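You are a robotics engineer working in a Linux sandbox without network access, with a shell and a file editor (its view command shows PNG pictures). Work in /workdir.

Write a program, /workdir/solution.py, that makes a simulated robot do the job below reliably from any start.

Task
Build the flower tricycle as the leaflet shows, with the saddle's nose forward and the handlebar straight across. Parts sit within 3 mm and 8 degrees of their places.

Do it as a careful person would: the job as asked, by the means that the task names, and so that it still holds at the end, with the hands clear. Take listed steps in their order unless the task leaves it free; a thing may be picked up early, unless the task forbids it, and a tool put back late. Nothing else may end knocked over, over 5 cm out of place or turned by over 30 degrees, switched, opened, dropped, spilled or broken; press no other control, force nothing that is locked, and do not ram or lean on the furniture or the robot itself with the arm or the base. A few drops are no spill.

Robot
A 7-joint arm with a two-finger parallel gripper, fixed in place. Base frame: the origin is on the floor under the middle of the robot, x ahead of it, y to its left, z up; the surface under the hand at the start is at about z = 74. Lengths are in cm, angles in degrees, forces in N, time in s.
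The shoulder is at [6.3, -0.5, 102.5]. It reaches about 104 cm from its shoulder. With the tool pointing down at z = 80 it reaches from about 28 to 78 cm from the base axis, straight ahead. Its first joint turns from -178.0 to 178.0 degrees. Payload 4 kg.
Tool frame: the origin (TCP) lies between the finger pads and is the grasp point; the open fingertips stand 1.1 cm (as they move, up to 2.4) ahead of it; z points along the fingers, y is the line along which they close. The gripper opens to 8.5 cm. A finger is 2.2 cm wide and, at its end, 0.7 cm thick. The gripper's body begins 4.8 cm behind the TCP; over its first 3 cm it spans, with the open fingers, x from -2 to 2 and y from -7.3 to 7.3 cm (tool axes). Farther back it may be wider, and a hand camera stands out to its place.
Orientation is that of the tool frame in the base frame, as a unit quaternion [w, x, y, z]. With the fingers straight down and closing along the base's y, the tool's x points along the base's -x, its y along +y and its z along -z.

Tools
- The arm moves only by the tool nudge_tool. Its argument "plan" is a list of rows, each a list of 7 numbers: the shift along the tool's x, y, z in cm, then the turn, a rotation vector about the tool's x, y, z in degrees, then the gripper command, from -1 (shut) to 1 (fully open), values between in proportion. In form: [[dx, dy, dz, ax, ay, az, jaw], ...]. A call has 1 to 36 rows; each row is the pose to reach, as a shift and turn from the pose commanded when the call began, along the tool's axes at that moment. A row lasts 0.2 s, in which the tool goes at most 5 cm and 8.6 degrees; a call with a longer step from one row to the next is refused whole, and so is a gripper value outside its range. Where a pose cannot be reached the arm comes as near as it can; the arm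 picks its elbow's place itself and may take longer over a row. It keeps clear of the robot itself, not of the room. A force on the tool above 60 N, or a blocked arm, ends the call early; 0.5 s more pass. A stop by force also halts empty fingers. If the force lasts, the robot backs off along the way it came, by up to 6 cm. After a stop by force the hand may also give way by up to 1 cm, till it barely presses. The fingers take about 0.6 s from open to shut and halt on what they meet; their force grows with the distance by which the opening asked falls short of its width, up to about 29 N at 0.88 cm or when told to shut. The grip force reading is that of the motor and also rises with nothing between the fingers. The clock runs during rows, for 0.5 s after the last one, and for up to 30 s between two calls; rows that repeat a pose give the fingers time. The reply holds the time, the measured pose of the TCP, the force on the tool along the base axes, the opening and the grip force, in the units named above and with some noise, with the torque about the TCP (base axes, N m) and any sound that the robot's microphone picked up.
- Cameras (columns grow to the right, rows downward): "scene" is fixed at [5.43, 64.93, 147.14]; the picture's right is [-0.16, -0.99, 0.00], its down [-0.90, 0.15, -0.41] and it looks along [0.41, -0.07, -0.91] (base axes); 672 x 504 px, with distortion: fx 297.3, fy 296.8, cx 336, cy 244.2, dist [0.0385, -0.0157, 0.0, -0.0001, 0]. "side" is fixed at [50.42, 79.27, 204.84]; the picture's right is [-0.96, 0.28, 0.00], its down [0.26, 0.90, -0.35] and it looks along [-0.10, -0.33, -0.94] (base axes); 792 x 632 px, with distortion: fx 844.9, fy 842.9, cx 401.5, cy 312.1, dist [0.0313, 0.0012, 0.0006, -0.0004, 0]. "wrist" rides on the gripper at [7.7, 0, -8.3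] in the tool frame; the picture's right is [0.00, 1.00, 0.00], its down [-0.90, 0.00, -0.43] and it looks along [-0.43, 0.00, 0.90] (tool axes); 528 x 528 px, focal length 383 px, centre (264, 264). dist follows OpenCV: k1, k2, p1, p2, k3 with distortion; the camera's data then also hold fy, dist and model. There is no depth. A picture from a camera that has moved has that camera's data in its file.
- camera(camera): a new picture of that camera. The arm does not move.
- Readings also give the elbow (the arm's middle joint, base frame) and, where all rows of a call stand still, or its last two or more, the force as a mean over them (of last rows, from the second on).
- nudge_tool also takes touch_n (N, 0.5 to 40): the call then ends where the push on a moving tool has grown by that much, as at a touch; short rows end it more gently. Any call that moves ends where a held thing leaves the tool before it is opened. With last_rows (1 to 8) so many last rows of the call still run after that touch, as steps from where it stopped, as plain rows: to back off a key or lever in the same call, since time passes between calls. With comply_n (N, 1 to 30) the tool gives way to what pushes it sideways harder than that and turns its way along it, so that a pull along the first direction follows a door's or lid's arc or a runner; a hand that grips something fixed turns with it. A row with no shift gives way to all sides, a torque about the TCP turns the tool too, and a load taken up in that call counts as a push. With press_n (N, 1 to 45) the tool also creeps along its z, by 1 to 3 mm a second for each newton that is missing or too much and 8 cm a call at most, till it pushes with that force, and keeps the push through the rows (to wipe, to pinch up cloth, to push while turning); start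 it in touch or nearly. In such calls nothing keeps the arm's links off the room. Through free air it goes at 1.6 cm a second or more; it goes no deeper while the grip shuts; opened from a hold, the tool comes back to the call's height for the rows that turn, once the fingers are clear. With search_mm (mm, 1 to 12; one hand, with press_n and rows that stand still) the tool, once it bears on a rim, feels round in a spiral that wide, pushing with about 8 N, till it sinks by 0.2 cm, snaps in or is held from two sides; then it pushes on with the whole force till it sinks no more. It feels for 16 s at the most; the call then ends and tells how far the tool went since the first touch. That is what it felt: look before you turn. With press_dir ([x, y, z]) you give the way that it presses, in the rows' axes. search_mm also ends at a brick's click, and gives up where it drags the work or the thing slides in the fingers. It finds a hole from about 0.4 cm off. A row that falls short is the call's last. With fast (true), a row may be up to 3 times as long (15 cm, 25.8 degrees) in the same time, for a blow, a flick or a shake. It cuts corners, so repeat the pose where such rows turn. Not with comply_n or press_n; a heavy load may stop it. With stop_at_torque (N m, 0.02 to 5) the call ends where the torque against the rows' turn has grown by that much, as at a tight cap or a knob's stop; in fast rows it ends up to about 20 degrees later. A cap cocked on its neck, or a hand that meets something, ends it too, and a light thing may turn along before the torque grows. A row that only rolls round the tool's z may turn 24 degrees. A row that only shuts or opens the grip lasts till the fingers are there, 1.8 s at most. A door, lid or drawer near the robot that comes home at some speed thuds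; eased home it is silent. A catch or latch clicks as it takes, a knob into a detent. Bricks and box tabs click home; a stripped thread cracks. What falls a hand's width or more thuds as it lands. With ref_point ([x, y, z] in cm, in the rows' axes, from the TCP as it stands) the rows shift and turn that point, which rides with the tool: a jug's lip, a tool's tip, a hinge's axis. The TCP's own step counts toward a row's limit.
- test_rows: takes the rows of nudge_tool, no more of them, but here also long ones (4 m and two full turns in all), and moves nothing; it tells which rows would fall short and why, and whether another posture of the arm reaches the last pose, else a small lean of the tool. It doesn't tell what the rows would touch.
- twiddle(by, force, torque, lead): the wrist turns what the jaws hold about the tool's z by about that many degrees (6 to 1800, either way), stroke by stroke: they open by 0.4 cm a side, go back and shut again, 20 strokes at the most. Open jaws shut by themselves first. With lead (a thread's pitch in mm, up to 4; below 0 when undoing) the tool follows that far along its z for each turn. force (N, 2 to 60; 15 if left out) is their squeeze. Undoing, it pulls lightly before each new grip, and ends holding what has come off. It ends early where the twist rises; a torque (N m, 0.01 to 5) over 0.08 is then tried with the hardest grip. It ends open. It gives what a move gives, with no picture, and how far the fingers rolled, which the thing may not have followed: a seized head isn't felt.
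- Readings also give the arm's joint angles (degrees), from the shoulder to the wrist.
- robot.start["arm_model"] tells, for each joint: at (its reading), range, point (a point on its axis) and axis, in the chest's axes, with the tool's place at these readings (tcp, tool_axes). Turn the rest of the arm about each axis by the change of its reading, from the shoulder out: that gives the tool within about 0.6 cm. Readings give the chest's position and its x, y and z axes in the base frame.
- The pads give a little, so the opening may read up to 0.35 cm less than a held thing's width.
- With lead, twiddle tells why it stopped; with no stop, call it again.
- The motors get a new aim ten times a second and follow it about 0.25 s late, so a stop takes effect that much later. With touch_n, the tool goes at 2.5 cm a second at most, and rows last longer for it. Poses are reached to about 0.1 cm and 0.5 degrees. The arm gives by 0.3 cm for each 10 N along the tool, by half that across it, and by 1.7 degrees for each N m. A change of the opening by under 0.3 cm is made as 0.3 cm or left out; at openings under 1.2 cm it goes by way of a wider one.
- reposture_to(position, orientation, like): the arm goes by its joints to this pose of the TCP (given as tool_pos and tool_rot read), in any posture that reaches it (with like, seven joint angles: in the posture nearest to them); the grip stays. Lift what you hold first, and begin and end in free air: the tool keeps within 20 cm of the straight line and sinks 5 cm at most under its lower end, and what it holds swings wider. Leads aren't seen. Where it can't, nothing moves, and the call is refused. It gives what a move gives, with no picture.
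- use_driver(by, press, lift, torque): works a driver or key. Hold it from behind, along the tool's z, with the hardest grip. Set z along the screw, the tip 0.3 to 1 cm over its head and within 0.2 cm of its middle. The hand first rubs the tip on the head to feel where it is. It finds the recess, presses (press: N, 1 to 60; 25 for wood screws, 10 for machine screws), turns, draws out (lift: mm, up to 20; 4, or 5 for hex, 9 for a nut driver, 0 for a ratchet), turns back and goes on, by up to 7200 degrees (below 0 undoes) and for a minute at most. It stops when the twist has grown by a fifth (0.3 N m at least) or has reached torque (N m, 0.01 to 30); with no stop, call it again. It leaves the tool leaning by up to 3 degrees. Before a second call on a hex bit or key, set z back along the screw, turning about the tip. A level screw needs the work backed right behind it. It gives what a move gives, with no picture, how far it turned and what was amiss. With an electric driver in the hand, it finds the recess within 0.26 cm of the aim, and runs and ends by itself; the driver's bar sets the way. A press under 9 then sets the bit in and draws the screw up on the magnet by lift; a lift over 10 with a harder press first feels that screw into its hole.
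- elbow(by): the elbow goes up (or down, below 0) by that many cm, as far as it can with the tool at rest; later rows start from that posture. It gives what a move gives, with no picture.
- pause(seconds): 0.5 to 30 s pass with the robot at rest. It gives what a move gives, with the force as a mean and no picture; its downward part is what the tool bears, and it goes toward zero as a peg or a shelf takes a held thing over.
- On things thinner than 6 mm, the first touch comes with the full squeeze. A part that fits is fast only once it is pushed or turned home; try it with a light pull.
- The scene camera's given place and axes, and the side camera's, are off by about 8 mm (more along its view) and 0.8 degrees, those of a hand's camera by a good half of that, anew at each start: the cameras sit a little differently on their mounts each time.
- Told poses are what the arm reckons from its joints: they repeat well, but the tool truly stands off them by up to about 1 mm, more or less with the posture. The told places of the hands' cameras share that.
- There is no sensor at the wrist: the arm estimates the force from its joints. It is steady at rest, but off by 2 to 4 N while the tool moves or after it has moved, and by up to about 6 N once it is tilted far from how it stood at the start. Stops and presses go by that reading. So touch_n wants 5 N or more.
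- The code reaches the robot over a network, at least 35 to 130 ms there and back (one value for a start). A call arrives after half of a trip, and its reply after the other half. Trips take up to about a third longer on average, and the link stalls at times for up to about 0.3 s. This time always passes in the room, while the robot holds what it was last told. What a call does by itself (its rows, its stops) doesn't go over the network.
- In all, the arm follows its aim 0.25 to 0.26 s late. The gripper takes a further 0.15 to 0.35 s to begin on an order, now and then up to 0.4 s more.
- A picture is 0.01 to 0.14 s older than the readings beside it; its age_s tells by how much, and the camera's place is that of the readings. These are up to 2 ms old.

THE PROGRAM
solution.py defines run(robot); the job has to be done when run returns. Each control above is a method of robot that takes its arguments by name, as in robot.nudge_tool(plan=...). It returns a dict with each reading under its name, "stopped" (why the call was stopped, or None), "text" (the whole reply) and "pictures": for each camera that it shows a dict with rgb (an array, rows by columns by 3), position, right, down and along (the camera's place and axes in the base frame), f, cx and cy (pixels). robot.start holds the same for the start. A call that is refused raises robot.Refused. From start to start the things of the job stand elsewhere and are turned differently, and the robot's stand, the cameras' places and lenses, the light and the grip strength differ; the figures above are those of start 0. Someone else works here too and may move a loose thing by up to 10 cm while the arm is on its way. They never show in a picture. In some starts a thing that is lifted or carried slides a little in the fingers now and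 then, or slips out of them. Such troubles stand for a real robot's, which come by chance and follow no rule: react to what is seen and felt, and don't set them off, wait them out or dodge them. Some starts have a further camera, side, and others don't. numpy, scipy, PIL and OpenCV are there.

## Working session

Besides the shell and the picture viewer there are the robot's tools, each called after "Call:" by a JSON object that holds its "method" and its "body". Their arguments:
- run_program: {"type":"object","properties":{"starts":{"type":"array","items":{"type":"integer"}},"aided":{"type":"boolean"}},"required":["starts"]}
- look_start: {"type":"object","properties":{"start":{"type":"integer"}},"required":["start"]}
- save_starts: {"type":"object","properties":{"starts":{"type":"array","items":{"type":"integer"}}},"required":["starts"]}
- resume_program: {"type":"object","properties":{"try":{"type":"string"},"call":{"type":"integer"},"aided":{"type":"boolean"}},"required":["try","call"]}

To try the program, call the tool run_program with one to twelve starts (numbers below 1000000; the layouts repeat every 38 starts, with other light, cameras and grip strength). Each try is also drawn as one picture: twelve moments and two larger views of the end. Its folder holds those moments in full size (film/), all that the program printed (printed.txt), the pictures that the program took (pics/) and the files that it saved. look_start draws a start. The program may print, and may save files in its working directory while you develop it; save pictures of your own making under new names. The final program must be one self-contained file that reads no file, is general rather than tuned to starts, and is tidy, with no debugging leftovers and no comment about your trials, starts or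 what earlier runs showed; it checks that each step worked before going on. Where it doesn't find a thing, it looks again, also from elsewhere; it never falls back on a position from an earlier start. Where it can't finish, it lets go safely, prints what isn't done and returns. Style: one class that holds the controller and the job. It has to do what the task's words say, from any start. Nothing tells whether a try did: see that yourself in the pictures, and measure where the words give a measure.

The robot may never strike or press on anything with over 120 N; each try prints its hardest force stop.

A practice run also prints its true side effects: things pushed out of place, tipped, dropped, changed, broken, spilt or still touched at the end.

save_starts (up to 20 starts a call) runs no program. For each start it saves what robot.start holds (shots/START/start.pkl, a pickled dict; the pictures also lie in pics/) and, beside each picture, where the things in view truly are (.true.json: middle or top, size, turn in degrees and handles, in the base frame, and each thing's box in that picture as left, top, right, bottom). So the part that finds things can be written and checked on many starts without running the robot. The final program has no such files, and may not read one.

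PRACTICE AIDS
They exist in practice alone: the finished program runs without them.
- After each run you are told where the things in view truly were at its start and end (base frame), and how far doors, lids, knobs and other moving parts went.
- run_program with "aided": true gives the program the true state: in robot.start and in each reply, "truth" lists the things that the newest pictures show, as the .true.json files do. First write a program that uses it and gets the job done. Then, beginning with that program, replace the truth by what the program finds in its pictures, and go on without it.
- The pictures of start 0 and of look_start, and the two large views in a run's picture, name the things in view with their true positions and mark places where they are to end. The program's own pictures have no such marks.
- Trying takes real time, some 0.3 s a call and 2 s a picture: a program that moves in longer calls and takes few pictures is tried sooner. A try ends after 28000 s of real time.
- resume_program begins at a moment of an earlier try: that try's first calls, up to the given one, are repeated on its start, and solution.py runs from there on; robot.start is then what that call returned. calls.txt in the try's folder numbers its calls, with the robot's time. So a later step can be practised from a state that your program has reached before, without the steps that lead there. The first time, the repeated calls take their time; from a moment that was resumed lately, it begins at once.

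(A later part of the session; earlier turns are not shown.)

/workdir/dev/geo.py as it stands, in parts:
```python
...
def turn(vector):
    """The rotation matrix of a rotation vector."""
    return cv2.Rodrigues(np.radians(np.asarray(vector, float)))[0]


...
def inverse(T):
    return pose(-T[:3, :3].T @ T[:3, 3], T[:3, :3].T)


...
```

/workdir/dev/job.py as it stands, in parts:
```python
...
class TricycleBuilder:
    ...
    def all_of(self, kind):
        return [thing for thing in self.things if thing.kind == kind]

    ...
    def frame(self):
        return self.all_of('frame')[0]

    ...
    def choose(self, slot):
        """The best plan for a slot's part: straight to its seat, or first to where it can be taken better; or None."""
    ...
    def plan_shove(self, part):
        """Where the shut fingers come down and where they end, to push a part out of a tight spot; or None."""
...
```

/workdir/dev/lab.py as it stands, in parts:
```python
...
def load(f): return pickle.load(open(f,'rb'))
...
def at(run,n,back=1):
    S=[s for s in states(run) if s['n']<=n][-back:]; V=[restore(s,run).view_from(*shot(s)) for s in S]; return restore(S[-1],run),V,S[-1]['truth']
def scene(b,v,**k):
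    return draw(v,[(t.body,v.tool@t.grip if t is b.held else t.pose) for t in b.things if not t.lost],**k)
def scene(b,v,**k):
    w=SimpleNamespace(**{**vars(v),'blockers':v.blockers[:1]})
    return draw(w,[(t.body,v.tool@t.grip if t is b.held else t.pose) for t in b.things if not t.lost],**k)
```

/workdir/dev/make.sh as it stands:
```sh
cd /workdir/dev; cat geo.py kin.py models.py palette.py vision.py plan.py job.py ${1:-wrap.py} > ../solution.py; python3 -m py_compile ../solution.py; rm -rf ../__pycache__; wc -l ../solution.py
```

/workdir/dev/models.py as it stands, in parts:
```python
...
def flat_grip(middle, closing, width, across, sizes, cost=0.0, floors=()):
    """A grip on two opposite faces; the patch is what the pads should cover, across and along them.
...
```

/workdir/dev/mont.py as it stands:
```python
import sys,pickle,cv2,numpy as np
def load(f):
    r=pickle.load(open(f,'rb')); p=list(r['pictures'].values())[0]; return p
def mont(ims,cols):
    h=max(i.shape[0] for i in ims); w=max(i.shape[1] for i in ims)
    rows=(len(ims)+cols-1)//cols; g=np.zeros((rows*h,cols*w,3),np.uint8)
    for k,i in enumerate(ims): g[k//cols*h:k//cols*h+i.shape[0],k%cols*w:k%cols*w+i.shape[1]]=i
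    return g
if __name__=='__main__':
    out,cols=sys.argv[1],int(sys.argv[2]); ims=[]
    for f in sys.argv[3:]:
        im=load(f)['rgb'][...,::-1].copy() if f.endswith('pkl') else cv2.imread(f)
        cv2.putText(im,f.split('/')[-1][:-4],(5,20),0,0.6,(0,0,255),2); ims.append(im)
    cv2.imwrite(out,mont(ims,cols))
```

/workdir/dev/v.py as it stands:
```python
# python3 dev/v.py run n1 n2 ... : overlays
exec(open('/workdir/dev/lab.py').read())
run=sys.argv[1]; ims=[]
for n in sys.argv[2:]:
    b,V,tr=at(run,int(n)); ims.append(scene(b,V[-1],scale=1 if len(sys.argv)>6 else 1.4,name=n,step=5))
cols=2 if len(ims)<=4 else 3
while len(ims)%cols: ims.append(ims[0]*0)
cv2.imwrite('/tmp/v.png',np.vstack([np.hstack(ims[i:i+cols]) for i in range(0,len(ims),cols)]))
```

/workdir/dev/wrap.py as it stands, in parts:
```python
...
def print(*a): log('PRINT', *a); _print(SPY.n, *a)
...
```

```bash
cd /workdir; export OMP_NUM_THREADS=1 OPENBLAS_NUM_THREADS=1; cat > /tmp/a.py <<'E'
exec(open('/workdir/dev/lab.py').read())
def marks(run):
    out=[]
    with open(f'/workdir/runs/{run}/marks.pk','rb') as f:
        while True:
            try: out.append(pickle.load(f))
            except EOFError: return out
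run='025_start67'
b,V,tr=at(run,487,1)
p=b.all_of('handlebar')[0]; p.lost=False
F=b.frame.pose
print('handlebar in frame',(inverse(F)@p.pose).round(2))
t=time.time(); r=b.plan_shove(p); print(time.time()-t)
if r: print((inverse(F)@r[0])[:3,3], (inverse(F)@r[1])[:3,3], (inverse(F)@r[0])[:3,2])
body=p.body
body.grips=body.grips+[flat_grip((0,s*3.75,3.39),turn(Y*spin)@X,1.46,Y,(0.4,0),9) for s in(-1,1) for spin in range(0,180,15)]
b.held=None
t=time.time(); pl=b.choose(b.steps[-1]); print(time.time()-t, pl and (pl.cost, pl.target.slot and pl.target.slot.name, inverse(F)@pl.lying@pl.grasp))
cv2.imwrite('/tmp/v.png',scene(b,V[-1]))
E
rm -f /tmp/v.png; python3 /tmp/a.py
```

```text
handlebar in frame [[-0.    0.97  0.24 -3.52]
 [ 0.   -0.24  0.97  3.28]
 [ 1.    0.   -0.    2.13]
 [ 0.    0.    0.    1.  ]]
8.489927530288696
[-7.062 10.165  4.273] [-2.667  7.781  4.277] [-0.238 -0.441 -0.866]
47.631393909454346 None
```

View /tmp/v.png

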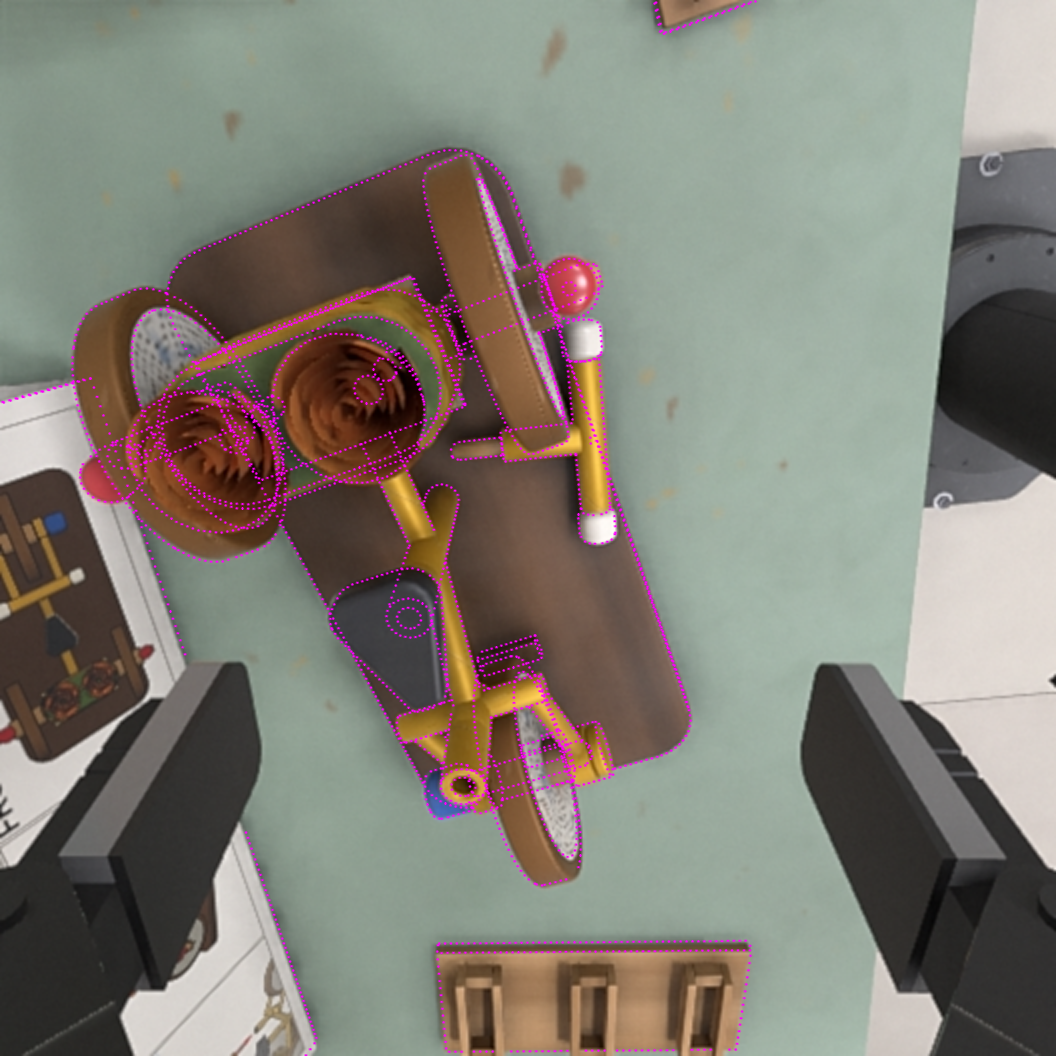

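```bash
cd /workdir; sh dev/make.sh; python3 -c "import ast;ast.parse(open('solution.py').read())"
```

```text
2309 ../solution.py
```

Call:
{"method": "run_program", "body": {"starts": [73,75,51,74,92,96], "aided": true}}

```text
start 73: the program ran to its end; ended at 578 s after 199 calls; force stops 0; side effects: none; picture: runs/026_start73/film.png
truly, at the start (base frame, cm): tricycle frame middle [29.7, 41.8, 80.5], turned 42.0 degrees; coiled paper wheel middle [12.2, 61.3, 79.1], turned -65.0 degrees; coiled paper wheel middle [18.1, 64.1, 79.1], turned -65.0 degrees; coiled paper wheel middle [23.9, 67.1, 79.1], turned -65.0 degrees; red linchpin middle [54.6, 45.3, 74.8], turned -118.0 degrees; orange paper rose middle [75.8, 12.9, 76.2], turned -172.0 degrees; red linchpin middle [55.8, 8.0, 74.8], turned 98.0 degrees; orange paper rose middle [43.2, 36.7, 76.2], turned -138.0 degrees; black saddle middle [61.7, 39.5, 75.2], turned 154.0 degrees; gold handlebar middle [67.7, 24.1, 77.5], turned -43.0 degrees; blue-headed axle middle [42.6, 15.6, 76.1], turned -42.0 degrees; woven flower holder middle [50.2, 4.3, 75.7], turned -135.0 degrees; axle rest middle [42.3, 15.2, 75.1], turned -42.0 degrees; pin block middle [60.0, 25.8, 75.2], turned -43.0 degrees
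truly, at the end (base frame, cm): tricycle frame middle [29.7, 41.8, 80.5], turned 42.0 degrees; coiled paper wheel middle [19.5, 40.0, 80.1], turned 42.0 degrees; coiled paper wheel middle [26.9, 31.9, 80.1], turned -138.0 degrees; coiled paper wheel middle [23.9, 67.1, 79.1], turned -65.0 degrees; red linchpin middle [35.3, 49.3, 76.2], turned 66.0 degrees; orange paper rose middle [75.8, 12.9, 76.2], turned -172.0 degrees; red linchpin middle [18.0, 41.4, 80.9], turned -123.0 degrees; orange paper rose middle [43.2, 36.7, 76.2], turned -138.0 degrees; black saddle middle [61.7, 39.5, 75.2], turned 154.0 degrees; gold handlebar middle [67.7, 24.1, 77.5], turned -43.0 degrees; blue-headed axle middle [42.6, 15.6, 76.1], turned -42.0 degrees; woven flower holder middle [50.2, 4.3, 75.7], turned -135.0 degrees; leaflet middle [52.0, 66.3, 87.3], turned -44.0 degrees; wheel stand middle [18.1, 64.2, 75.0], turned -65.0 degrees; pin block middle [60.0, 25.8, 75.2], turned -43.0 degrees; axle rest middle [42.3, 15.2, 75.1], turned -42.0 degrees
123 left linchpin: the pin did not go in
155 right linchpin: the pin left the fingers
171 right linchpin: what looks like a pin lies out of reach
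185 right linchpin: what looks like a pin lies out of reach
199 right linchpin: what looks like a pin lies out of reach
199 Not done: right linchpin, front wheel, front axle, flower holder, left rose, right rose, saddle, handlebar

start 75: the program ran to its end; ended at 1052 s after 469 calls; force stops 0; side effects: none; picture: runs/026_start75/film.png
truly, at the start (base frame, cm): tricycle frame middle [39.0, 34.8, 80.5], turned -29.0 degrees; coiled paper wheel middle [25.1, 55.1, 79.1], turned -36.0 degrees; coiled paper wheel middle [29.0, 60.3, 79.1], turned -36.0 degrees; coiled paper wheel middle [32.6, 65.7, 79.1], turned -36.0 degrees; red linchpin middle [67.0, 34.5, 74.8], turned 47.0 degrees; orange paper rose middle [68.4, 4.7, 76.2], turned 150.0 degrees; red linchpin middle [54.2, 48.9, 74.8], turned -156.0 degrees; orange paper rose middle [65.9, 10.6, 76.2], turned -119.0 degrees; black saddle middle [58.2, 44.3, 75.2], turned 40.0 degrees; gold handlebar middle [75.7, 18.5, 77.5], turned -44.0 degrees; blue-headed axle middle [55.1, 13.6, 76.1], turned -30.0 degrees; woven flower holder middle [84.3, 5.7, 75.7], turned -36.0 degrees; wheel stand middle [28.8, 60.4, 75.0], turned -36.0 degrees
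truly, at the end (base frame, cm): tricycle frame middle [39.1, 34.8, 80.5], turned -29.0 degrees; coiled paper wheel middle [34.0, 43.8, 80.1], turned -29.0 degrees; coiled paper wheel middle [28.8, 34.2, 80.1], turned -29.0 degrees; coiled paper wheel middle [46.8, 30.7, 79.9], turned 151.0 degrees; red linchpin middle [27.7, 32.4, 80.9], turned -148.0 degrees; orange paper rose middle [32.3, 40.7, 85.5], turned 157.0 degrees; red linchpin middle [35.1, 45.6, 80.9], turned -117.0 degrees; orange paper rose middle [30.5, 37.2, 85.5], turned -92.0 degrees; black saddle middle [37.5, 35.7, 84.7], turned -29.0 degrees; gold handlebar middle [41.6, 33.4, 88.1], turned -29.0 degrees; blue-headed axle middle [46.2, 29.7, 79.9], turned -29.0 degrees; woven flower holder middle [31.4, 39.0, 83.6], turned 151.0 degrees; wheel stand middle [28.8, 60.4, 75.0], turned -36.0 degrees; axle rest middle [54.8, 13.1, 75.1], turned -30.0 degrees
368 saddle: the saddle did not go in
379 saddle: the saddle did not go in
389 saddle: the saddle lies otherwise than planned for
393 saddle: the saddle is not where it was
403 saddle: the saddle is not where it was
409 saddle: the saddle is not where it was
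469 The tricycle is built.

start 51: the program ran to its end; ended at 968 s after 456 calls; force stops 0; side effects: none; picture: runs/026_start51/film.png
truly, at the start (base frame, cm): tricycle frame middle [45.1, -7.4, 80.5], turned -81.0 degrees; coiled paper wheel middle [31.9, 19.4, 79.1], turned -72.0 degrees; coiled paper wheel middle [38.1, 21.4, 79.1], turned -72.0 degrees; coiled paper wheel middle [44.2, 23.7, 79.1], turned -72.0 degrees; red linchpin middle [24.4, -12.7, 74.8], turned -169.0 degrees; orange paper rose middle [66.2, -40.0, 76.2], turned 137.0 degrees; red linchpin middle [26.0, -38.3, 74.8], turned 153.0 degrees; orange paper rose middle [31.7, -47.8, 76.2], turned -58.0 degrees; black saddle middle [28.1, -23.9, 76.1], turned 37.0 degrees; gold handlebar middle [56.1, -44.9, 77.5], turned -89.0 degrees; blue-headed axle middle [30.1, -30.0, 76.1], turned -99.0 degrees; woven flower holder middle [32.7, -38.7, 75.7], turned 180.0 degrees; wheel stand middle [38.0, 21.5, 75.0], turned -72.0 degrees
truly, at the end (base frame, cm): tricycle frame middle [45.1, -7.4, 80.5], turned -81.0 degrees; coiled paper wheel middle [46.6, -16.0, 79.9], turned 99.0 degrees; coiled paper wheel middle [38.3, 0.4, 80.1], turned -81.0 degrees; coiled paper wheel middle [49.1, 2.2, 80.1], turned -81.0 degrees; red linchpin middle [36.2, 0.2, 80.9], turned 146.0 degrees; orange paper rose middle [41.8, 1.0, 85.5], turned 88.0 degrees; red linchpin middle [51.2, 2.4, 80.9], turned -169.0 degrees; orange paper rose middle [45.7, 1.7, 85.5], turned -22.0 degrees; black saddle middle [44.8, -5.5, 84.7], turned -81.0 degrees; gold handlebar middle [45.6, -10.1, 88.1], turned -81.0 degrees; blue-headed axle middle [45.5, -16.1, 79.9], turned -81.0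 degrees; woven flower holder middle [43.7, 1.3, 83.6], turned 99.0 degrees; wheel stand middle [38.0, 21.5, 75.0], turned -72.0 degrees; leaflet middle [75.4, -13.8, 87.3], turned -87.0 degrees; axle rest middle [29.6, -29.9, 75.1], turned -99.0 degrees
30 left rear wheel: the wheel left the fingers
456 The tricycle is built.

start 74: the program ran to its end; ended at 915 s after 460 calls; force stops 0; side effects: none; picture: runs/026_start74/film.png
truly, at the start (base frame, cm): tricycle frame middle [40.8, 37.2, 80.5], turned 136.0 degrees; coiled paper wheel middle [22.6, 54.7, 79.1], turned -58.0 degrees; coiled paper wheel middle [28.1, 58.2, 79.1], turned -58.0 degrees; coiled paper wheel middle [33.5, 61.8, 79.1], turned -58.0 degrees; red linchpin middle [33.8, 15.7, 74.8], turned 39.0 degrees; orange paper rose middle [61.5, 5.1, 76.2], turned -51.0 degrees; red linchpin middle [74.6, 21.9, 74.8], turned 64.0 degrees; orange paper rose middle [87.2, 29.6, 76.2], turned 67.0 degrees; black saddle middle [62.7, 31.4, 75.2], turned -141.0 degrees; gold handlebar middle [76.1, 14.1, 77.5], turned -47.0 degrees; blue-headed axle middle [51.0, 10.8, 76.1], turned -77.0 degrees; woven flower holder middle [59.2, -3.6, 75.7], turned -150.0 degrees; wheel stand middle [28.0, 58.3, 75.0], turned -58.0 degrees
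truly, at the end (base frame, cm): tricycle frame middle [40.7, 37.1, 80.5], turned 137.0 degrees; coiled paper wheel middle [34.3, 43.0, 79.9], turned 137.0 degrees; coiled paper wheel middle [43.4, 27.1, 80.1], turned -43.0 degrees; coiled paper wheel middle [50.9, 35.0, 80.1], turned -43.0 degrees; red linchpin middle [41.9, 25.6, 80.9], turned 93.0 degrees; orange paper rose middle [45.8, 29.7, 85.5], turned -172.0 degrees; red linchpin middle [52.4, 36.5, 80.9], turned 39.0 degrees; orange paper rose middle [48.5, 32.5, 85.5], turned 148.0 degrees; black saddle middle [42.1, 35.8, 84.7], turned 137.0 degrees; gold handlebar middle [38.7, 39.0, 88.1], turned -44.0 degrees; blue-headed axle middle [35.2, 43.9, 79.9], turned 137.0 degrees; woven flower holder middle [47.1, 31.1, 83.6], turned 137.0 degrees; wheel stand middle [28.0, 58.3, 75.0], turned -58.0 degrees; leaflet middle [60.4, 64.3, 87.3], turned -50.0 degrees; axle rest middle [50.5, 10.7, 75.1], turned -77.0 degrees; pin block middle [68.4, 16.0, 75.2], turned -45.0 degrees
148 right linchpin: the fingers did not close on the pin
460 The tricycle is built.

start 92: the program ran to its end; ended at 832 s after 297 calls; force stops 0; side effects: tc wheel near on the floor; picture: runs/026_start92/film.png
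truly, at the start (base frame, cm): tricycle frame middle [37.5, 35.1, 80.5], turned -157.0 degrees; coiled paper wheel middle [13.7, 53.3, 79.1], turned -75.0 degrees; coiled paper wheel middle [20.0, 55.0, 79.1], turned -75.0 degrees; coiled paper wheel middle [26.2, 56.9, 79.1], turned -75.0 degrees; red linchpin middle [64.2, 28.6, 76.7], turned 70.0 degrees; orange paper rose middle [58.8, 30.7, 76.2], turned 91.0 degrees; red linchpin middle [83.4, 12.5, 74.8], turned 169.0 degrees; orange paper rose middle [59.3, 5.3, 76.2], turned -10.0 degrees; black saddle middle [77.0, 6.7, 75.2], turned 43.0 degrees; gold handlebar middle [75.2, 15.4, 77.5], turned -45.0 degrees; blue-headed axle middle [45.4, 14.0, 76.1], turned -20.0 degrees; woven flower holder middle [77.8, 30.4, 75.7], turned -92.0 degrees; axle rest middle [45.2, 13.5, 75.1], turned -20.0 degrees; pin block middle [67.5, 17.3, 75.2], turned -45.0 degrees
truly, at the end (base frame, cm): tricycle frame middle [37.6, 35.1, 80.5], turned -157.0 degrees; coiled paper wheel middle [32.3, 11.1, 1.6], turned -136.0 degrees; coiled paper wheel middle [43.5, 43.6, 80.1], turned -157.0 degrees; coiled paper wheel middle [47.8, 33.5, 80.1], turned -157.0 degrees; red linchpin middle [48.7, 31.6, 80.9], turned 82.0 degrees; orange paper rose middle [58.8, 30.7, 76.2], turned 91.0 degrees; red linchpin middle [42.8, 45.6, 80.9], turned -95.0 degrees; orange paper rose middle [59.3, 5.3, 76.2], turned -10.0 degrees; black saddle middle [77.0, 6.7, 75.2], turned 43.0 degrees; gold handlebar middle [75.2, 15.4, 77.5], turned -45.0 degrees; blue-headed axle middle [45.4, 14.0, 76.1], turned -20.0 degrees; woven flower holder middle [77.8, 30.4, 75.7], turned -92.0 degrees
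194 front wheel: the wheel left the fingers
229 front wheel: no wheel was found
263 front wheel: no wheel was found
297 front wheel: no wheel was found
297 Not done: front wheel, front axle, flower holder, left rose, right rose, saddle, handlebar

start 96: the program ran to its end; ended at 699 s after 375 calls; force stops 0; side effects: none; picture: runs/026_start96/film.png
truly, at the start (base frame, cm): tricycle frame middle [33.9, 41.3, 80.5], turned -40.0 degrees; coiled paper wheel middle [9.9, 56.0, 79.1], turned -70.0 degrees; coiled paper wheel middle [16.0, 58.2, 79.1], turned -70.0 degrees; coiled paper wheel middle [22.0, 60.7, 79.1], turned -70.0 degrees; red linchpin middle [36.1, 13.1, 74.8], turned 96.0 degrees; orange paper rose middle [48.9, 28.8, 76.2], turned -60.0 degrees; red linchpin middle [45.0, 13.3, 74.8], turned 114.0 degrees; orange paper rose middle [47.0, 50.7, 76.2], turned -41.0 degrees; black saddle middle [61.7, 33.9, 75.2], turned -58.0 degrees; gold handlebar middle [70.6, 18.3, 77.5], turned -49.0 degrees; blue-headed axle middle [42.4, 21.2, 76.1], turned -35.0 degrees; woven flower holder middle [54.3, 9.6, 75.7], turned -101.0 degrees; axle rest middle [42.1, 20.7, 75.1], turned -35.0 degrees; pin block middle [63.1, 20.8, 75.2], turned -49.0 degrees
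truly, at the end (base frame, cm): tricycle frame middle [33.9, 41.3, 80.5], turned -40.0 degrees; coiled paper wheel middle [40.6, 35.7, 79.9], turned -40.0 degrees; coiled paper wheel middle [23.7, 42.8, 80.1], turned 140.0 degrees; coiled paper wheel middle [30.7, 51.1, 80.1], turned -40.0 degrees; red linchpin middle [22.3, 41.1, 80.9], turned -101.0 degrees; orange paper rose middle [28.4, 48.5, 85.5], turned -56.0 degrees; red linchpin middle [32.1, 52.9, 80.9], turned -144.0 degrees; orange paper rose middle [25.9, 45.5, 85.5], turned -108.0 degrees; black saddle middle [32.4, 42.5, 84.7], turned -42.0 degrees; gold handlebar middle [36.0, 39.5, 88.1], turned -40.0 degrees; blue-headed axle middle [39.9, 34.9, 79.9], turned -40.0 degrees; woven flower holder middle [27.2, 47.0, 83.6], turned -40.0 degrees; wheel stand middle [15.9, 58.3, 75.0], turned -70.0 degrees; axle rest middle [42.1, 20.7, 75.1], turned -35.0 degrees; leaflet middle [61.7, 62.8, 87.3], turned -41.0 degrees
375 The tricycle is built.
```

```bash
cd /workdir; sh dev/S 026_start73 100 220; sh dev/L 026_start73 140 172 200
```

```text
101 MOUNTED head tube 1 True [-0.07,-0.01,0.15,0.73] err [-0.13,-0.06,0.1] tilt 1/0
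101 PLAN left linchpin to left linchpin cost 1.3 w 1.58 -8 -8 cpu 6
106 MOUNTED head tube 1 True [-0.03,0.01,-0.29,0.55] err [-0.11,-0.02,-0.35] tilt 0/0
108 MOUNTED head tube 2 True [-0.05,0.04,-0.19,0.99] err [-0.15,-0.01,-0.25] tilt 1/0
112 LOW None cpu 0.0
112 HIGH
121 nud 9 {'touch_n': 8} [17.16,42.37,85.24] e[0.0,0.11,1.9] F[-2.1,0.2,-0.2] w 1.52 20.2 stopped in row 5: TOUCH
123 PRINT left linchpin: the pin did not go in
123 PLAN left linchpin to left linchpin cost 0.5 w 1.58 -9 -9 cpu 0
123 LOW None cpu 0.0
123 HIGH
132 nud 9 {'touch_n': 8} [17.14,42.34,85.22] e[-0.0,0.08,1.87] F[0.5,-1.2,1.9] w 1.52 20.5 stopped in row 5: TOUCH
134 nud 9 {'touch_n': 7} [16.94,42.19,85.15] e[-0.11,-0.06,1.8] F[-0.1,1.0,0.9] w 1.52 20.3 stopped in row 4: TOUCH
136 nud 9 {'touch_n': 7} [17.4,42.16,83.56] e[0.15,-0.03,0.21] F[1.2,0.0,1.5] w 1.52 20.9 stopped in row 9: TOUCH
140 MOUNTED left linchpin 1 True [-0.09,-0.0,-0.12,3.89] err [-0.27,0.07,-0.18] tilt 4/6
144 PLAN right linchpin to head tube cost 8.1 w 1.58 -15 75 cpu 1
152 LOW 4 4 4 4 4 4 4 4 4 5 7 9 9 11 13 15 16 17 18 19 cpu 0.0
155 nud 11 [39.7,43.99,88.85] e[0.53,0.1,-0.83] F[-0.8,0.1,-2.2] w 0.56 0.0 stopped in row 10: the held thing left the tool
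155 PRINT right linchpin: the pin left the fingers
165 EXAMINED pin [34.94,49.38,76.15] err [-0.11,-0.03,-0.05] tilt 90/90 settled True cpu 3
165 PLAN NONE
171 EXAMINED pin [34.96,49.39,76.15] err [-0.09,-0.02,-0.05] tilt 90/90 settled True cpu 3
171 PLAN NONE
171 SHOVE pin
171 PRINT right linchpin: what looks like a pin lies out of reach
179 PLAN NONE
185 EXAMINED pin [34.94,49.37,76.15] err [-0.11,-0.04,-0.05] tilt 90/90 settled True cpu 3
185 PLAN NONE
185 SHOVE pin
185 PRINT right linchpin: what looks like a pin lies out of reach
193 PLAN NONE
199 EXAMINED pin [34.93,49.39,76.16] err [-0.12,-0.02,-0.04] tilt 90/90 settled True cpu 3
199 PLAN NONE
199 SHOVE pin
199 PRINT right linchpin: what looks like a pin lies out of reach
199 PRINT Not done: right linchpin, front wheel, front axle, flower holder, left rose, right rose, saddle, handlebar
199 END cpu 454
140 locate frame 1 moved [0.01,-0.07,0.02,-0.43,-0.22,-0.05] err [-0.26,0.06,-0.01] tilt 0/0
140 MOUNTED left linchpin 1 True [-0.09,-0.0,-0.12,3.89] err [-0.27,0.07,-0.18] tilt 4/6
141 nud 3 [16.98,42.71,95.54] F[-1.1,-0.2,0.0] w 2.52 0.1 
142 rep 0 [60.43,10.29,105.36] F[1.1,-1.9,2.7] w 2.52 0.1 [ 12 11 2 105 1 26 -2]
143 nud 3 [60.42,10.31,105.35] F[0.6,-1.6,2.8] w 8.52 0.1 
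144 PLAN right linchpin to head tube cost 8.1 w 1.58 -15 75 cpu 1
145 rep 0 [49.75,43.04,95.6] F[-0.7,0.9,-2.0] w 8.52 0.2 [50 44 -1 59 13 75 98]
146 locate pin 1 moved [0.03,0.11,-0.0,0.0,0.0,-0.72] err [-0.15,-0.12,-0.04] tilt 90/90
147 nud 6 [51.45,46.83,81.68] F[-0.3,0.6,1.4] w 2.68 0.1 
148 locate pin 2 moved [-0.13,0.07,-0.0,0.01,0.02,-0.49] err [-0.28,-0.04,-0.04] tilt 90/90
149 nud 11 {'touch_n': 9} [52.53,46.29,76.79] F[-1.4,0.7,1.6] w 2.68 0.1 
151 nud 3 [52.52,46.3,76.81] F[-1.3,0.8,1.9] w 1.6 24.4 
152 nud 5 [52.48,46.22,79.82] F[-0.2,-0.3,0.4] w 1.6 25.3 
152 LOW 4 4 4 4 4 4 4 4 4 5 7 9 9 11 13 15 16 17 18 19 cpu 0.0
153 glance
154 nud 8 [46.34,45.11,81.55] F[0.4,1.6,-3.1] w 1.6 24.3 
155 nud 11 [39.7,43.99,88.85] F[-0.8,0.1,-2.2] w 0.56 0.0 stopped in row 10: the held thing left the tool
155 PRINT right linchpin: the pin left the fingers
156 nud 3 [39.67,43.97,96.0] F[1.6,1.6,-3.3] w 0.56 0.0 
157 rep 0 [32.96,36.55,107.64] F[-0.7,0.1,0.9] w 0.56 0.1 [ 52 2 -4 106 5 46 -11]
158 nud 3 [32.95,36.56,107.63] F[-0.7,0.1,1.0] w 8.48 0.1 
160 rep 0 [36.61,48.39,96.04] F[-0.9,0.7,-0.8] w 8.48 0.1 [ 59 39 2 66 0 74 -84]
162 rep 0 [36.07,50.63,96.03] F[0.4,0.4,-1.3] w 8.48 0.0 [59 40 0 63 0 74 -5]
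164 rep 0 [33.75,50.43,96.0] F[-0.2,0.7,-1.5] w 8.52 0.0 [60 39 -2 65 0 74 74]
165 EXAMINED pin [34.94,49.38,76.15] err [-0.11,-0.03,-0.05] tilt 90/90 settled True cpu 3
165 PLAN NONE
166 rep 0 [36.74,48.37,96.01] F[-0.7,-1.2,1.3] w 8.48 0.1 [ 59 39 1 66 1 75 -84]
168 rep 0 [36.13,50.57,96.03] F[0.2,-0.4,-0.4] w 8.48 0.1 [59 41 0 63 0 74 -5]
170 rep 0 [33.88,50.42,96.02] F[-0.2,1.9,-1.7] w 8.48 0.1 [60 39 -1 66 -1 74 74]
171 EXAMINED pin [34.96,49.39,76.15] err [-0.09,-0.02,-0.05] tilt 90/90 settled True cpu 3
171 PLAN NONE
171 SHOVE pin
171 PRINT right linchpin: what looks like a pin lies out of reach
172 rep 0 [19.32,51.26,114.59] F[0.8,1.6,0.3] w 8.48 0.1 [ 20 9 -67 98 28 40 -30]
```

```bash
cd /workdir; sh dev/L 026_start92 178 197 260; echo; sh dev/L 026_start51 20 32 260
```

```text
178 nud 9 {'touch_n': 8} [42.38,46.45,83.75] F[0.6,-3.2,2.6] w 1.6 22.7 
179 locate frame 1 moved [0.01,-0.02,0.01,0.08,0.2,0.14] err [-0.0,0.1,0.01] tilt 0/0
179 grip pin [-0.0,0.0,0.01,0.35,-1.15,0.05] err [0.06,0.05,-0.11] tilt 2/0
180 nud 3 [42.37,46.46,83.75] F[-1.7,0.4,-0.1] w 2.48 0.0 
181 nud 6 [42.04,47.07,88.55] F[-1.0,0.4,-1.6] w 2.48 0.0 
182 locate frame 1 moved [-0.01,0.01,-0.02,-0.11,-0.2,-0.17] err [-0.01,0.11,-0.01] tilt 0/0
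182 MOUNTED right linchpin 1 True [-0.1,-0.01,-0.13,3.7] err [0.06,0.11,-0.17] tilt 4/6
182 PLAN front wheel to front wheel cost 2.5 w 1.46 0 0 cpu 2
183 nud 2 [42.02,47.1,95.61] F[-0.4,1.0,-0.7] w 2.48 0.1 
184 rep 0 [9.86,52.5,95.43] F[-1.3,-0.7,-0.9] w 2.48 0.1 [85 34 -2 77 2 69 17]
185 nud 3 [9.84,52.5,95.43] F[-1.3,-0.7,-1.0] w 8.52 0.0 
186 locate wheel 1 moved [-0.01,0.01,-0.01,-0.09,0.32,0.6] err [0.1,0.16,0.01] tilt 90/90
187 nud 4 [13.76,53.43,88.36] F[-0.4,0.3,0.0] w 2.56 0.1 
188 locate wheel 2 moved [-0.05,-0.0,0.01,0.11,-0.41,0.23] err [0.05,0.16,0.02] tilt 90/90
189 nud 11 {'touch_n': 9} [13.72,53.42,83.39] F[-0.5,0.5,-3.4] w 2.56 0.1 
191 nud 3 [13.74,53.41,83.35] F[-0.3,0.3,-3.6] w 1.4 20.2 
192 nud 5 [13.74,53.46,86.48] F[1.3,-0.4,-0.9] w 1.4 20.7 
192 LOW 6 6 6 6 6 6 5 5 5 4 4 4 4 4 4 4 5 5 6 8 10 10 11 11 13 14 15 15 cpu 0.0
193 glance
194 nud 12 [16.16,50.25,88.27] F[0.7,-0.6,-0.5] w 0.56 0.1 stopped in row 7: the held thing left the tool
194 PRINT front wheel: the wheel left the fingers
195 nud 3 [16.15,50.24,95.47] F[-1.8,0.1,-2.0] w 0.56 0.1 
196 rep 0 [13.36,41.48,107.7] F[-0.4,-0.5,-0.8] w 0.56 0.1 [147 -8 57 111 19 48 -26] heard: thud
197 nud 3 [13.37,41.48,107.62] F[-0.6,-1.7,-0.7] w 8.52 0.0 

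20 rep 0 [39.87,23.78,95.58] F[0.4,-0.7,1.1] w 3.18 0.0 [ 31 18 2 103 -9 58 -96]
21 nud 3 [39.87,23.79,95.58] F[0.4,-0.8,1.1] w 8.5 0.0 
22 locate wheel 1 moved [0.05,-0.02,-0.01,-0.03,0.08,0.56] err [-0.03,-0.01,0.03] tilt 90/90
23 nud 4 [43.8,24.85,87.28] F[-0.8,0.5,1.0] w 2.55 0.0 
24 locate wheel 2 moved [-0.0,-0.02,0.02,0.02,-0.07,-0.17] err [-0.04,-0.03,0.05] tilt 90/90
25 nud 11 {'touch_n': 9} [43.51,25.47,82.32] F[-0.5,0.7,2.2] w 2.52 0.1 
27 nud 3 [43.58,25.52,82.34] F[-1.6,0.9,1.9] w 1.4 27.0 
28 nud 5 [43.53,25.51,85.31] F[0.6,0.7,-1.1] w 1.4 27.4 
28 LOW 6 6 6 6 6 6 5 4 4 4 6 8 9 9 9 7 6 cpu 0.0
29 glance
30 nud 12 [48.54,17.65,84.92] F[-0.1,0.7,1.3] w 0.49 0.1 stopped in row 10: the held thing left the tool
30 PRINT left rear wheel: the wheel left the fingers
31 nud 4 [48.52,17.62,95.71] F[0.9,0.9,1.1] w 0.49 0.0 
32 rep 0 [40.16,12.18,107.74] F[0.2,1.2,1.4] w 0.49 0.2 [ 22 -11 0 117 3 47 -6]
```

```bash
cd /workdir; for r in runs/0*_start*; do [ -f $r/log.txt ] || continue; if grep -q "left the fingers" $r/log.txt; then echo "== $r inj=$(grep -c ' DROP' $r/log.txt) :: $(tail -1 $r/printed.txt | cut -c1-60)"; grep -E "left the fingers" $r/log.txt | cut -c1-90 | tr '\n' ';'; echo; fi; done; ls runs | wc -l
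```

```text
== runs/011_start18 inj=0 :: 190 Not done: left linchpin
76 190 PRINT right rear wheel: the wheel left the fingers;
== runs/013_start18 inj=0 :: 368 saddle: the frame or the grip is not as planned for
306 620 PRINT right rose: the rose left the fingers;
== runs/016_start11 inj=0 :: 352 Not done: saddle, handlebar
282 547 PRINT left rose: the rose left the fingers;
== runs/017_start33 inj=0 :: 409 Not done: right rose, saddle, handlebar
320 741 PRINT right rose: the rose left the fingers;
== runs/019_start13 inj=0 :: 239 Not done: front wheel, front axle, flower holder, left r
192 410 PRINT front wheel: the wheel left the fingers;
== runs/019_start14 inj=0 :: 374 The tricycle is built.
133 320 PRINT right linchpin: the pin left the fingers;
== runs/021_start15 inj=2 :: 484 The tricycle is built.
236 494 PRINT front axle: the axle left the fingers;302 643 PRINT flower holder: the holder left the fingers;
== runs/021_start31 inj=3 :: 1028 Not done: right linchpin, front wheel, front axle, flow
67 210 PRINT right rear wheel: the wheel left the fingers;91 302 PRINT right rear wheel: the wheel left the fingers;151 442 PRINT left linchpin: the pin left the fingers;
== runs/021_start36 inj=3 :: 692 Not done: right linchpin, front wheel, front axle, flowe
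32 127 PRINT left rear wheel: the wheel left the fingers;173 859 PRINT left rear wheel: the wheel left the fingers;259 1122 PRINT right rear wheel: the wheel left the fingers;346 1350 PRINT left linchpin: the pin left the fingers;587 1979 PRINT right linchpin: the pin left the fingers;
== runs/021_start4 inj=2 :: 353 Not done: right linchpin, front wheel, front axle, flowe
59 160 PRINT right rear wheel: the wheel left the fingers;122 318 PRINT left linchpin: the pin left the fingers;
== runs/021_start5 inj=2 :: 489 Not done: right linchpin, front wheel, front axle, flowe
156 530 PRINT left linchpin: the pin left the fingers;214 632 PRINT left linchpin: the pin left the fingers;
== runs/021_start7 inj=4 :: 889 Not done: front wheel, front axle, flower holder, left r
35 132 PRINT left rear wheel: the wheel left the fingers;59 224 PRINT left rear wheel: the wheel left the fingers;108 372 PRINT right rear wheel: the wheel left the fingers;207 588 PRINT right linchpin: the pin left the fingers;
== runs/022_start10 inj=0 :: 421 The tricycle is built.
143 360 PRINT right linchpin: the pin left the fingers;176 451 PRINT right linchpin: the pin left the fingers;
== runs/022_start6 inj=0 :: 532 Not done: flower holder
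33 119 PRINT left rear wheel: the wheel left the fingers;55 202 PRINT left rear wheel: the wheel left the fingers;258 658 PRINT front axle: the axle left the fingers;
== runs/023_start58 inj=0 :: 540 Not done: front axle, flower holder, left rose, right ro
313 658 PRINT front axle: the axle left the fingers;
== runs/024_start58 inj=0 :: 290 Not done: front wheel, front axle, flower holder, left r
176 372 PRINT front wheel: the wheel left the fingers;
== runs/025_start63 inj=0 :: 618 Not done: saddle, handlebar
244 487 PRINT front axle: the axle left the fingers;412 853 PRINT saddle: the saddle left the fingers;
== runs/026_start51 inj=0 :: 456 The tricycle is built.
30 111 PRINT left rear wheel: the wheel left the fingers;
== runs/026_start73 inj=0 :: 199 Not done: right linchpin, front wheel, front axle, flowe
155 324 PRINT right linchpin: the pin left the fingers;
== runs/026_start92 inj=0 :: 297 Not done: front wheel, front axle, flower holder, left r
194 442 PRINT front wheel: the wheel left the fingers;
79
```

```bash
cd /workdir; export OMP_NUM_THREADS=1; rm -f /tmp/v.png; python3 dev/v.py 026_start73 161 163 165 167
```

```text
(no output)
```

View /tmp/v.png

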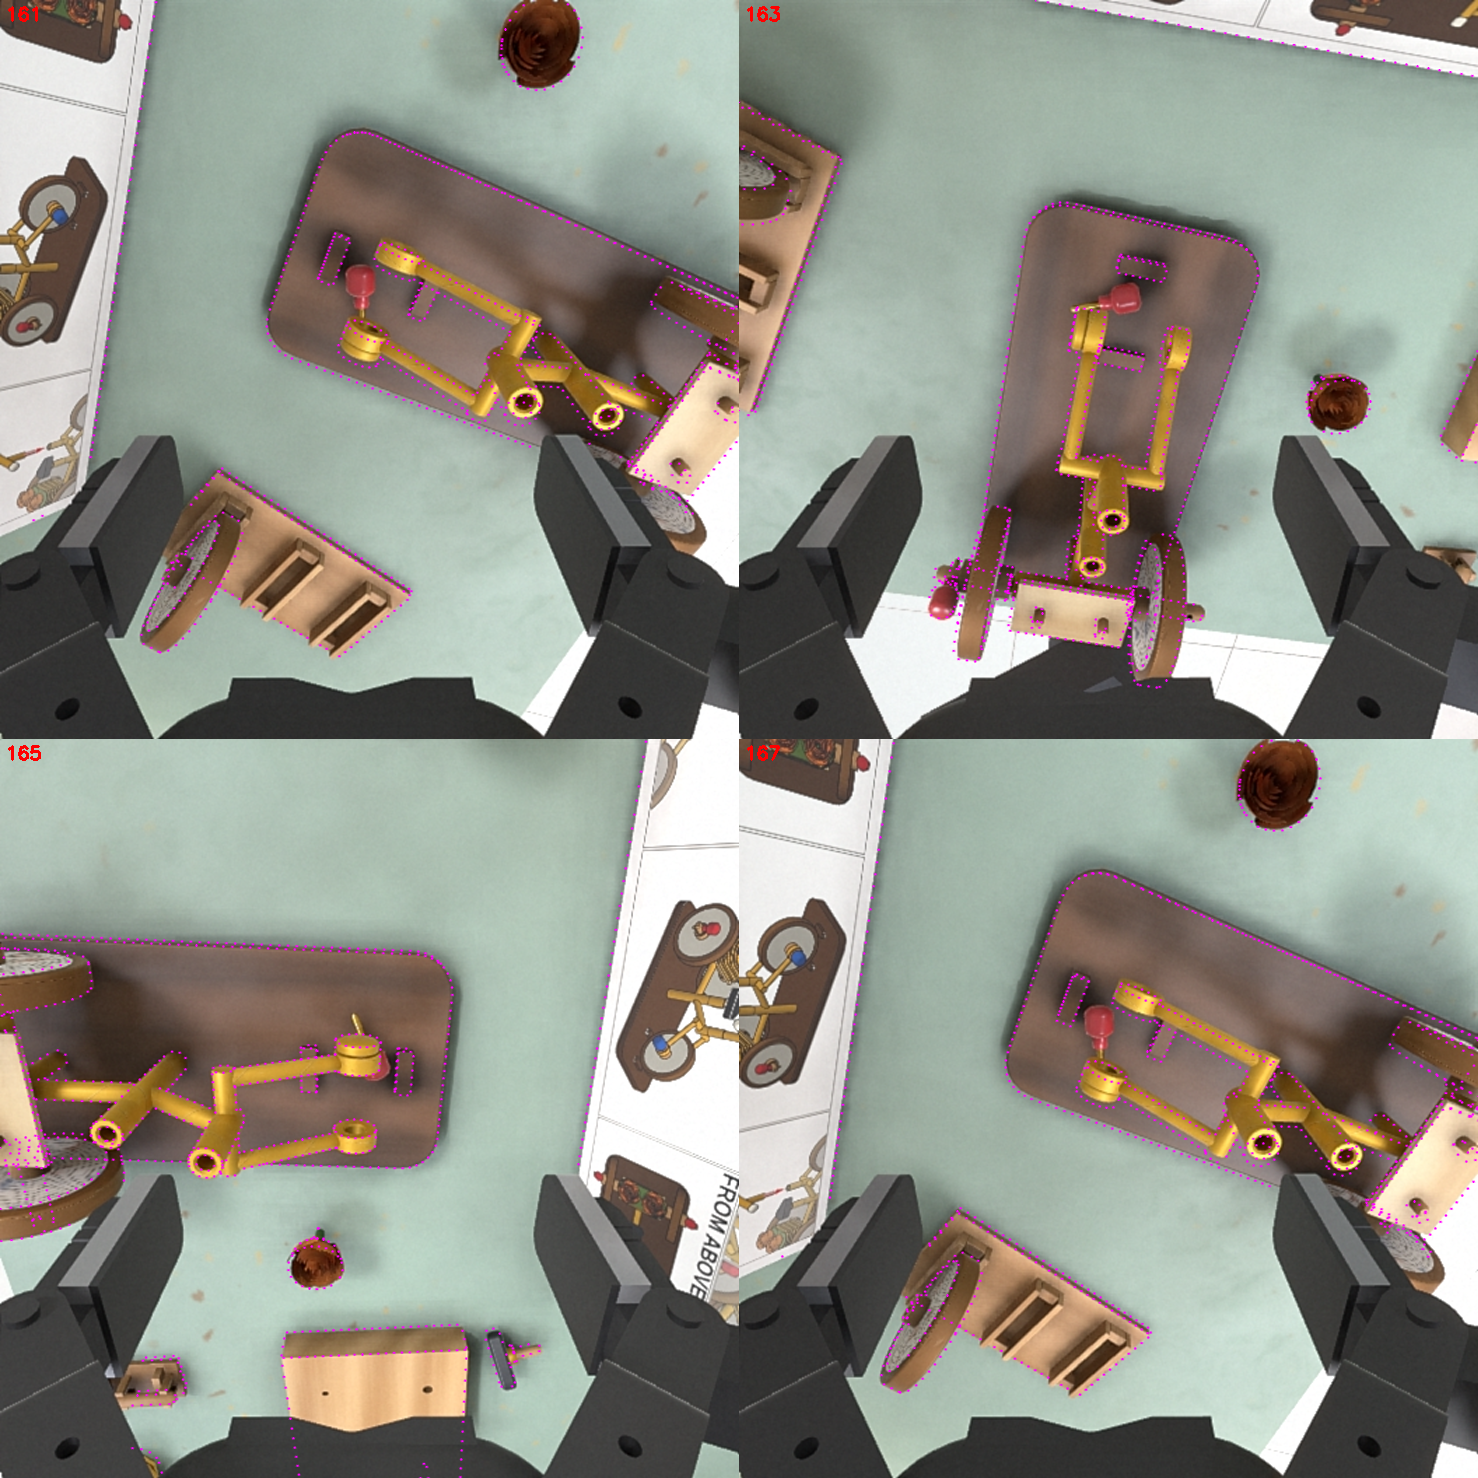

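```bash
cd /workdir; sh dev/L 026_start75 345 412 190
```

```text
345 rep 0 [38.84,32.64,100.98] F[-1.1,-0.2,0.1] w 5.25 0.0 [ 25 31 -4 79 -24 84 74]
346 rep 0 [37.52,34.36,95.45] F[0.6,0.4,-2.2] w 5.25 0.2 [48 26 0 90 1 64 13]
347 nud 3 [37.52,34.35,95.45] F[0.4,0.4,-2.2] w 8.53 0.0 
348 MOUNTED head tube 1 True [-0.0,-0.01,-0.03,0.77] err [-0.01,-0.02,-0.03] tilt 1/0
349 nud 3 [41.02,32.47,94.51] F[-0.1,0.2,1.0] w 4.24 0.0 
350 MOUNTED head tube 2 True [-0.0,-0.01,-0.03,0.76] err [-0.01,-0.02,-0.03] tilt 1/0
351 nud 11 {'touch_n': 9} [41.01,32.48,89.52] F[-1.2,-0.3,-0.1] w 4.24 0.1 
353 nud 3 [41.02,32.48,89.54] F[-0.7,-0.4,0.0] w 3.17 19.8 
354 nud 5 [41.07,32.45,92.52] F[-1.2,-2.4,0.2] w 3.17 19.4 
354 LOW 17 17 17 17 17 17 17 17 17 17 17 17 16 16 14 14 14 14 14 14 16 16 cpu 0.0
355 glance
356 nud 10 [39.57,33.65,95.15] F[-0.1,-1.1,-0.3] w 3.17 20.0 
357 nud 8 [37.93,35.0,93.06] F[-0.3,-1.4,-0.1] w 3.17 19.8 
358 glance
359 nud 9 [36.46,36.23,94.77] F[0.4,-0.4,0.7] w 3.17 19.8 
360 locate frame 1 moved [-0.0,0.03,-0.0,0.16,-0.03,-0.03] err [0.08,-0.06,0.04] tilt 0/0
360 grip saddle [-0.27,0.01,0.42,0.25,4.08,0.16] err [-0.28,0.13,-0.43] tilt 4/1
361 nud 2 [36.85,36.1,95.2] F[0.5,-1.0,-0.7] w 3.17 19.8 
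362 locate frame 2 moved [-0.0,-0.02,-0.0,0.03,0.02,0.02] err [0.08,-0.08,0.04] tilt 0/0
362 grip saddle [-0.0,0.0,-0.0,-0.04,-0.08,0.05] err [-0.29,0.07,-0.45] tilt 0/3
363 nud 4 [36.88,36.02,90.18] F[0.6,0.1,0.2] w 3.17 20.1 
364 locate frame 3 moved [0.0,0.01,-0.0,-0.02,0.05,0.02] err [0.09,-0.07,0.04] tilt 0/0
364 grip saddle [-0.0,0.0,0.0,0.0,0.0,-0.03] err [-0.25,0.11,-0.45] tilt 0/3
365 nud 2 [36.88,36.03,90.21] F[0.4,0.2,0.1] w 3.17 20.1 
366 nud 10 {'touch_n': 8} [36.86,36.02,89.36] F[-0.2,0.5,-1.7] w 3.12 19.5 stopped in row 6: TOUCH
367 locate frame 1 moved [-0.02,0.02,0.0,0.01,0.09,-0.09] err [0.07,-0.05,0.04] tilt 0/0
367 grip saddle [-0.03,-0.0,-0.01,-0.32,1.02,0.3] err [-0.33,0.12,-0.48] tilt 1/1
368 nud 3 [36.84,36.03,90.69] F[-0.6,-1.3,-0.1] w 3.12 19.5 
368 PRINT saddle: the saddle did not go in
368 PLAN saddle to saddle cost 0.0 w 3.1 -6 -5 cpu 0
368 LOW 14 14 14 14 16 16 cpu 0.0
369 glance
370 nud 8 [36.97,36.05,95.21] F[-0.9,-1.1,0.7] w 3.12 19.9 
371 locate frame 1 moved [0.02,-0.02,0.0,0.0,-0.12,0.07] err [0.08,-0.07,0.04] tilt 0/0
371 grip saddle [0.0,0.0,-0.0,0.06,-0.21,-0.18] err [-0.36,0.18,-0.46] tilt 1/2
372 nud 2 [36.97,36.05,95.21] F[-0.9,-1.1,0.6] w 3.12 19.3 
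373 locate frame 2 moved [0.0,0.0,-0.0,-0.01,-0.0,-0.0] err [0.09,-0.07,0.04] tilt 0/0
373 grip saddle [-0.0,0.0,0.0,-0.14,0.17,0.07] err [-0.36,0.18,-0.46] tilt 1/2
374 nud 4 [36.92,35.98,90.17] F[-0.4,-0.8,0.0] w 3.12 19.7 
375 locate frame 3 moved [0.0,0.0,-0.0,0.02,0.05,0.0] err [0.09,-0.06,0.04] tilt 0/0
375 grip saddle [-0.0,0.0,0.0,-0.12,0.07,0.04] err [-0.36,0.13,-0.48] tilt 0/2
376 nud 2 [36.92,35.98,90.15] F[-0.5,-0.8,0.3] w 3.12 19.9 
377 nud 10 {'touch_n': 8} [36.95,36.02,89.36] F[0.6,-1.4,0.1] w 3.12 19.7 stopped in row 6: TOUCH
378 locate frame 1 moved [0.01,0.0,-0.0,-0.01,0.03,-0.05] err [0.1,-0.06,0.04] tilt 0/0
378 grip saddle [-0.0,-0.0,-0.0,0.15,0.29,0.08] err [-0.35,0.16,-0.51] tilt 1/1
379 nud 3 [36.92,36.0,90.7] F[0.5,-0.6,-1.8] w 3.12 19.6 
379 PRINT saddle: the saddle did not go in
379 PLAN NONE
380 nud 3 [36.97,35.99,98.1] F[-0.9,-0.6,-0.6] w 3.12 19.5 
381 rep 0 [47.26,48.94,98.07] F[0.8,-0.4,0.4] w 3.12 19.7 [50 51 1 40 -1 90 -4]
382 nud 36 {'touch_n': 7} [47.26,48.9,80.1] F[-1.5,-0.4,-0.5] w 3.12 19.6 
383 nud 3 {'touch_n': 7} [47.25,48.91,79.16] F[-1.1,-1.2,1.3] w 3.12 20.0 
384 nud 3 [47.25,48.91,79.16] F[-1.0,-1.2,1.3] w 4.0 0.1 
385 nud 6 [47.23,48.89,84.18] F[1.0,-0.1,1.0] w 4.0 0.0 
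385 PLAN saddle to saddle cost 1.7 w 3.1 0 -5 cpu 2
386 nud 4 [47.22,48.89,95.43] F[-0.7,0.2,-1.0] w 4.0 0.1 
387 rep 0 [49.79,45.78,95.47] F[-2.0,-2.2,-0.5] w 4.0 0.1 [46 50 0 46 0 84 -1]
388 nud 3 [49.82,45.78,95.46] F[-1.1,-2.1,-1.1] w 8.53 0.1 
389 locate saddle 1 moved [-0.43,-1.03,0.03,83.45,98.51,-117.06] err [0.39,0.05,0.83] tilt 90/56
389 PRINT saddle: the saddle lies otherwise than planned for
390 rep 0 [47.14,45.72,95.99] F[0.1,-0.5,0.5] w 8.53 0.0 [ 49 40 1 64 2 68 -86]
391 EXAMINED saddle [19.06,78.23,75.8] err [-27.96,29.8,0.65] tilt 180/56 settled True cpu 3
391 PLAN saddle to table cost 17.2 w 4.31 -38 53 cpu 31
392 rep 0 [16.76,74.05,95.73] F[0.5,-0.8,-1.3] w 8.53 0.1 [ 77 59 1 30 -13 78 -138]
393 PRINT saddle: the saddle is not where it was
394 rep 0 [14.94,61.33,104.34] F[1.8,0.0,0.2] w 8.53 0.0 [ 66 21 -25 99 39 24 -41]
396 rep 0 [18.75,45.04,96.16] F[0.2,-1.0,1.2] w 8.53 0.2 [ 74 26 -2 89 2 65 -87]
398 rep 0 [17.62,47.07,96.09] F[-1.0,-0.5,-0.4] w 8.53 0.1 [74 27 -2 87 2 64 -8]
400 rep 0 [15.47,46.32,96.1] F[-0.1,-0.5,0.1] w 8.53 0.0 [ 63 28 -22 88 10 65 63]
401 EXAMINED saddle [48.28,18.02,75.8] err [1.1,-30.55,0.65] tilt 180/56 settled True cpu 5
401 PLAN saddle to table cost 16.7 w 4.31 -45 45 cpu 31
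402 rep 0 [49.09,12.86,95.73] F[0.9,0.0,-1.4] w 8.53 0.1 [ 8 34 0 80 -12 82 -36]
403 PRINT saddle: the saddle is not where it was
404 rep 0 [39.63,14.78,107.69] F[0.8,-2.0,-0.4] w 8.53 0.0 [ 24 -10 -1 117 3 47 -6]
406 rep 0 [46.41,44.08,96.02] F[0.5,-1.3,-0.7] w 8.53 0.0 [ 49 39 1 66 1 70 -85]
407 EXAMINED saddle [10.86,63.85,75.8] err [-36.26,15.24,0.65] tilt 180/56 settled True cpu 3
407 PLAN saddle to table cost 17.2 w 4.31 -38 53 cpu 28
408 rep 0 [14.02,60.22,95.64] F[0.1,-0.1,-0.6] w 8.53 0.0 [ 74 51 0 46 -17 90 -65]
409 PRINT saddle: the saddle is not where it was
410 rep 0 [9.27,54.67,107.68] F[2.0,-3.1,-0.6] w 8.53 0.0 [ 54 21 -50 90 30 53 -31]
412 rep 0 [35.4,44.11,96.07] F[-1.3,0.1,0.5] w 8.53 0.1 [ 57 34 0 76 2 70 -85]
```

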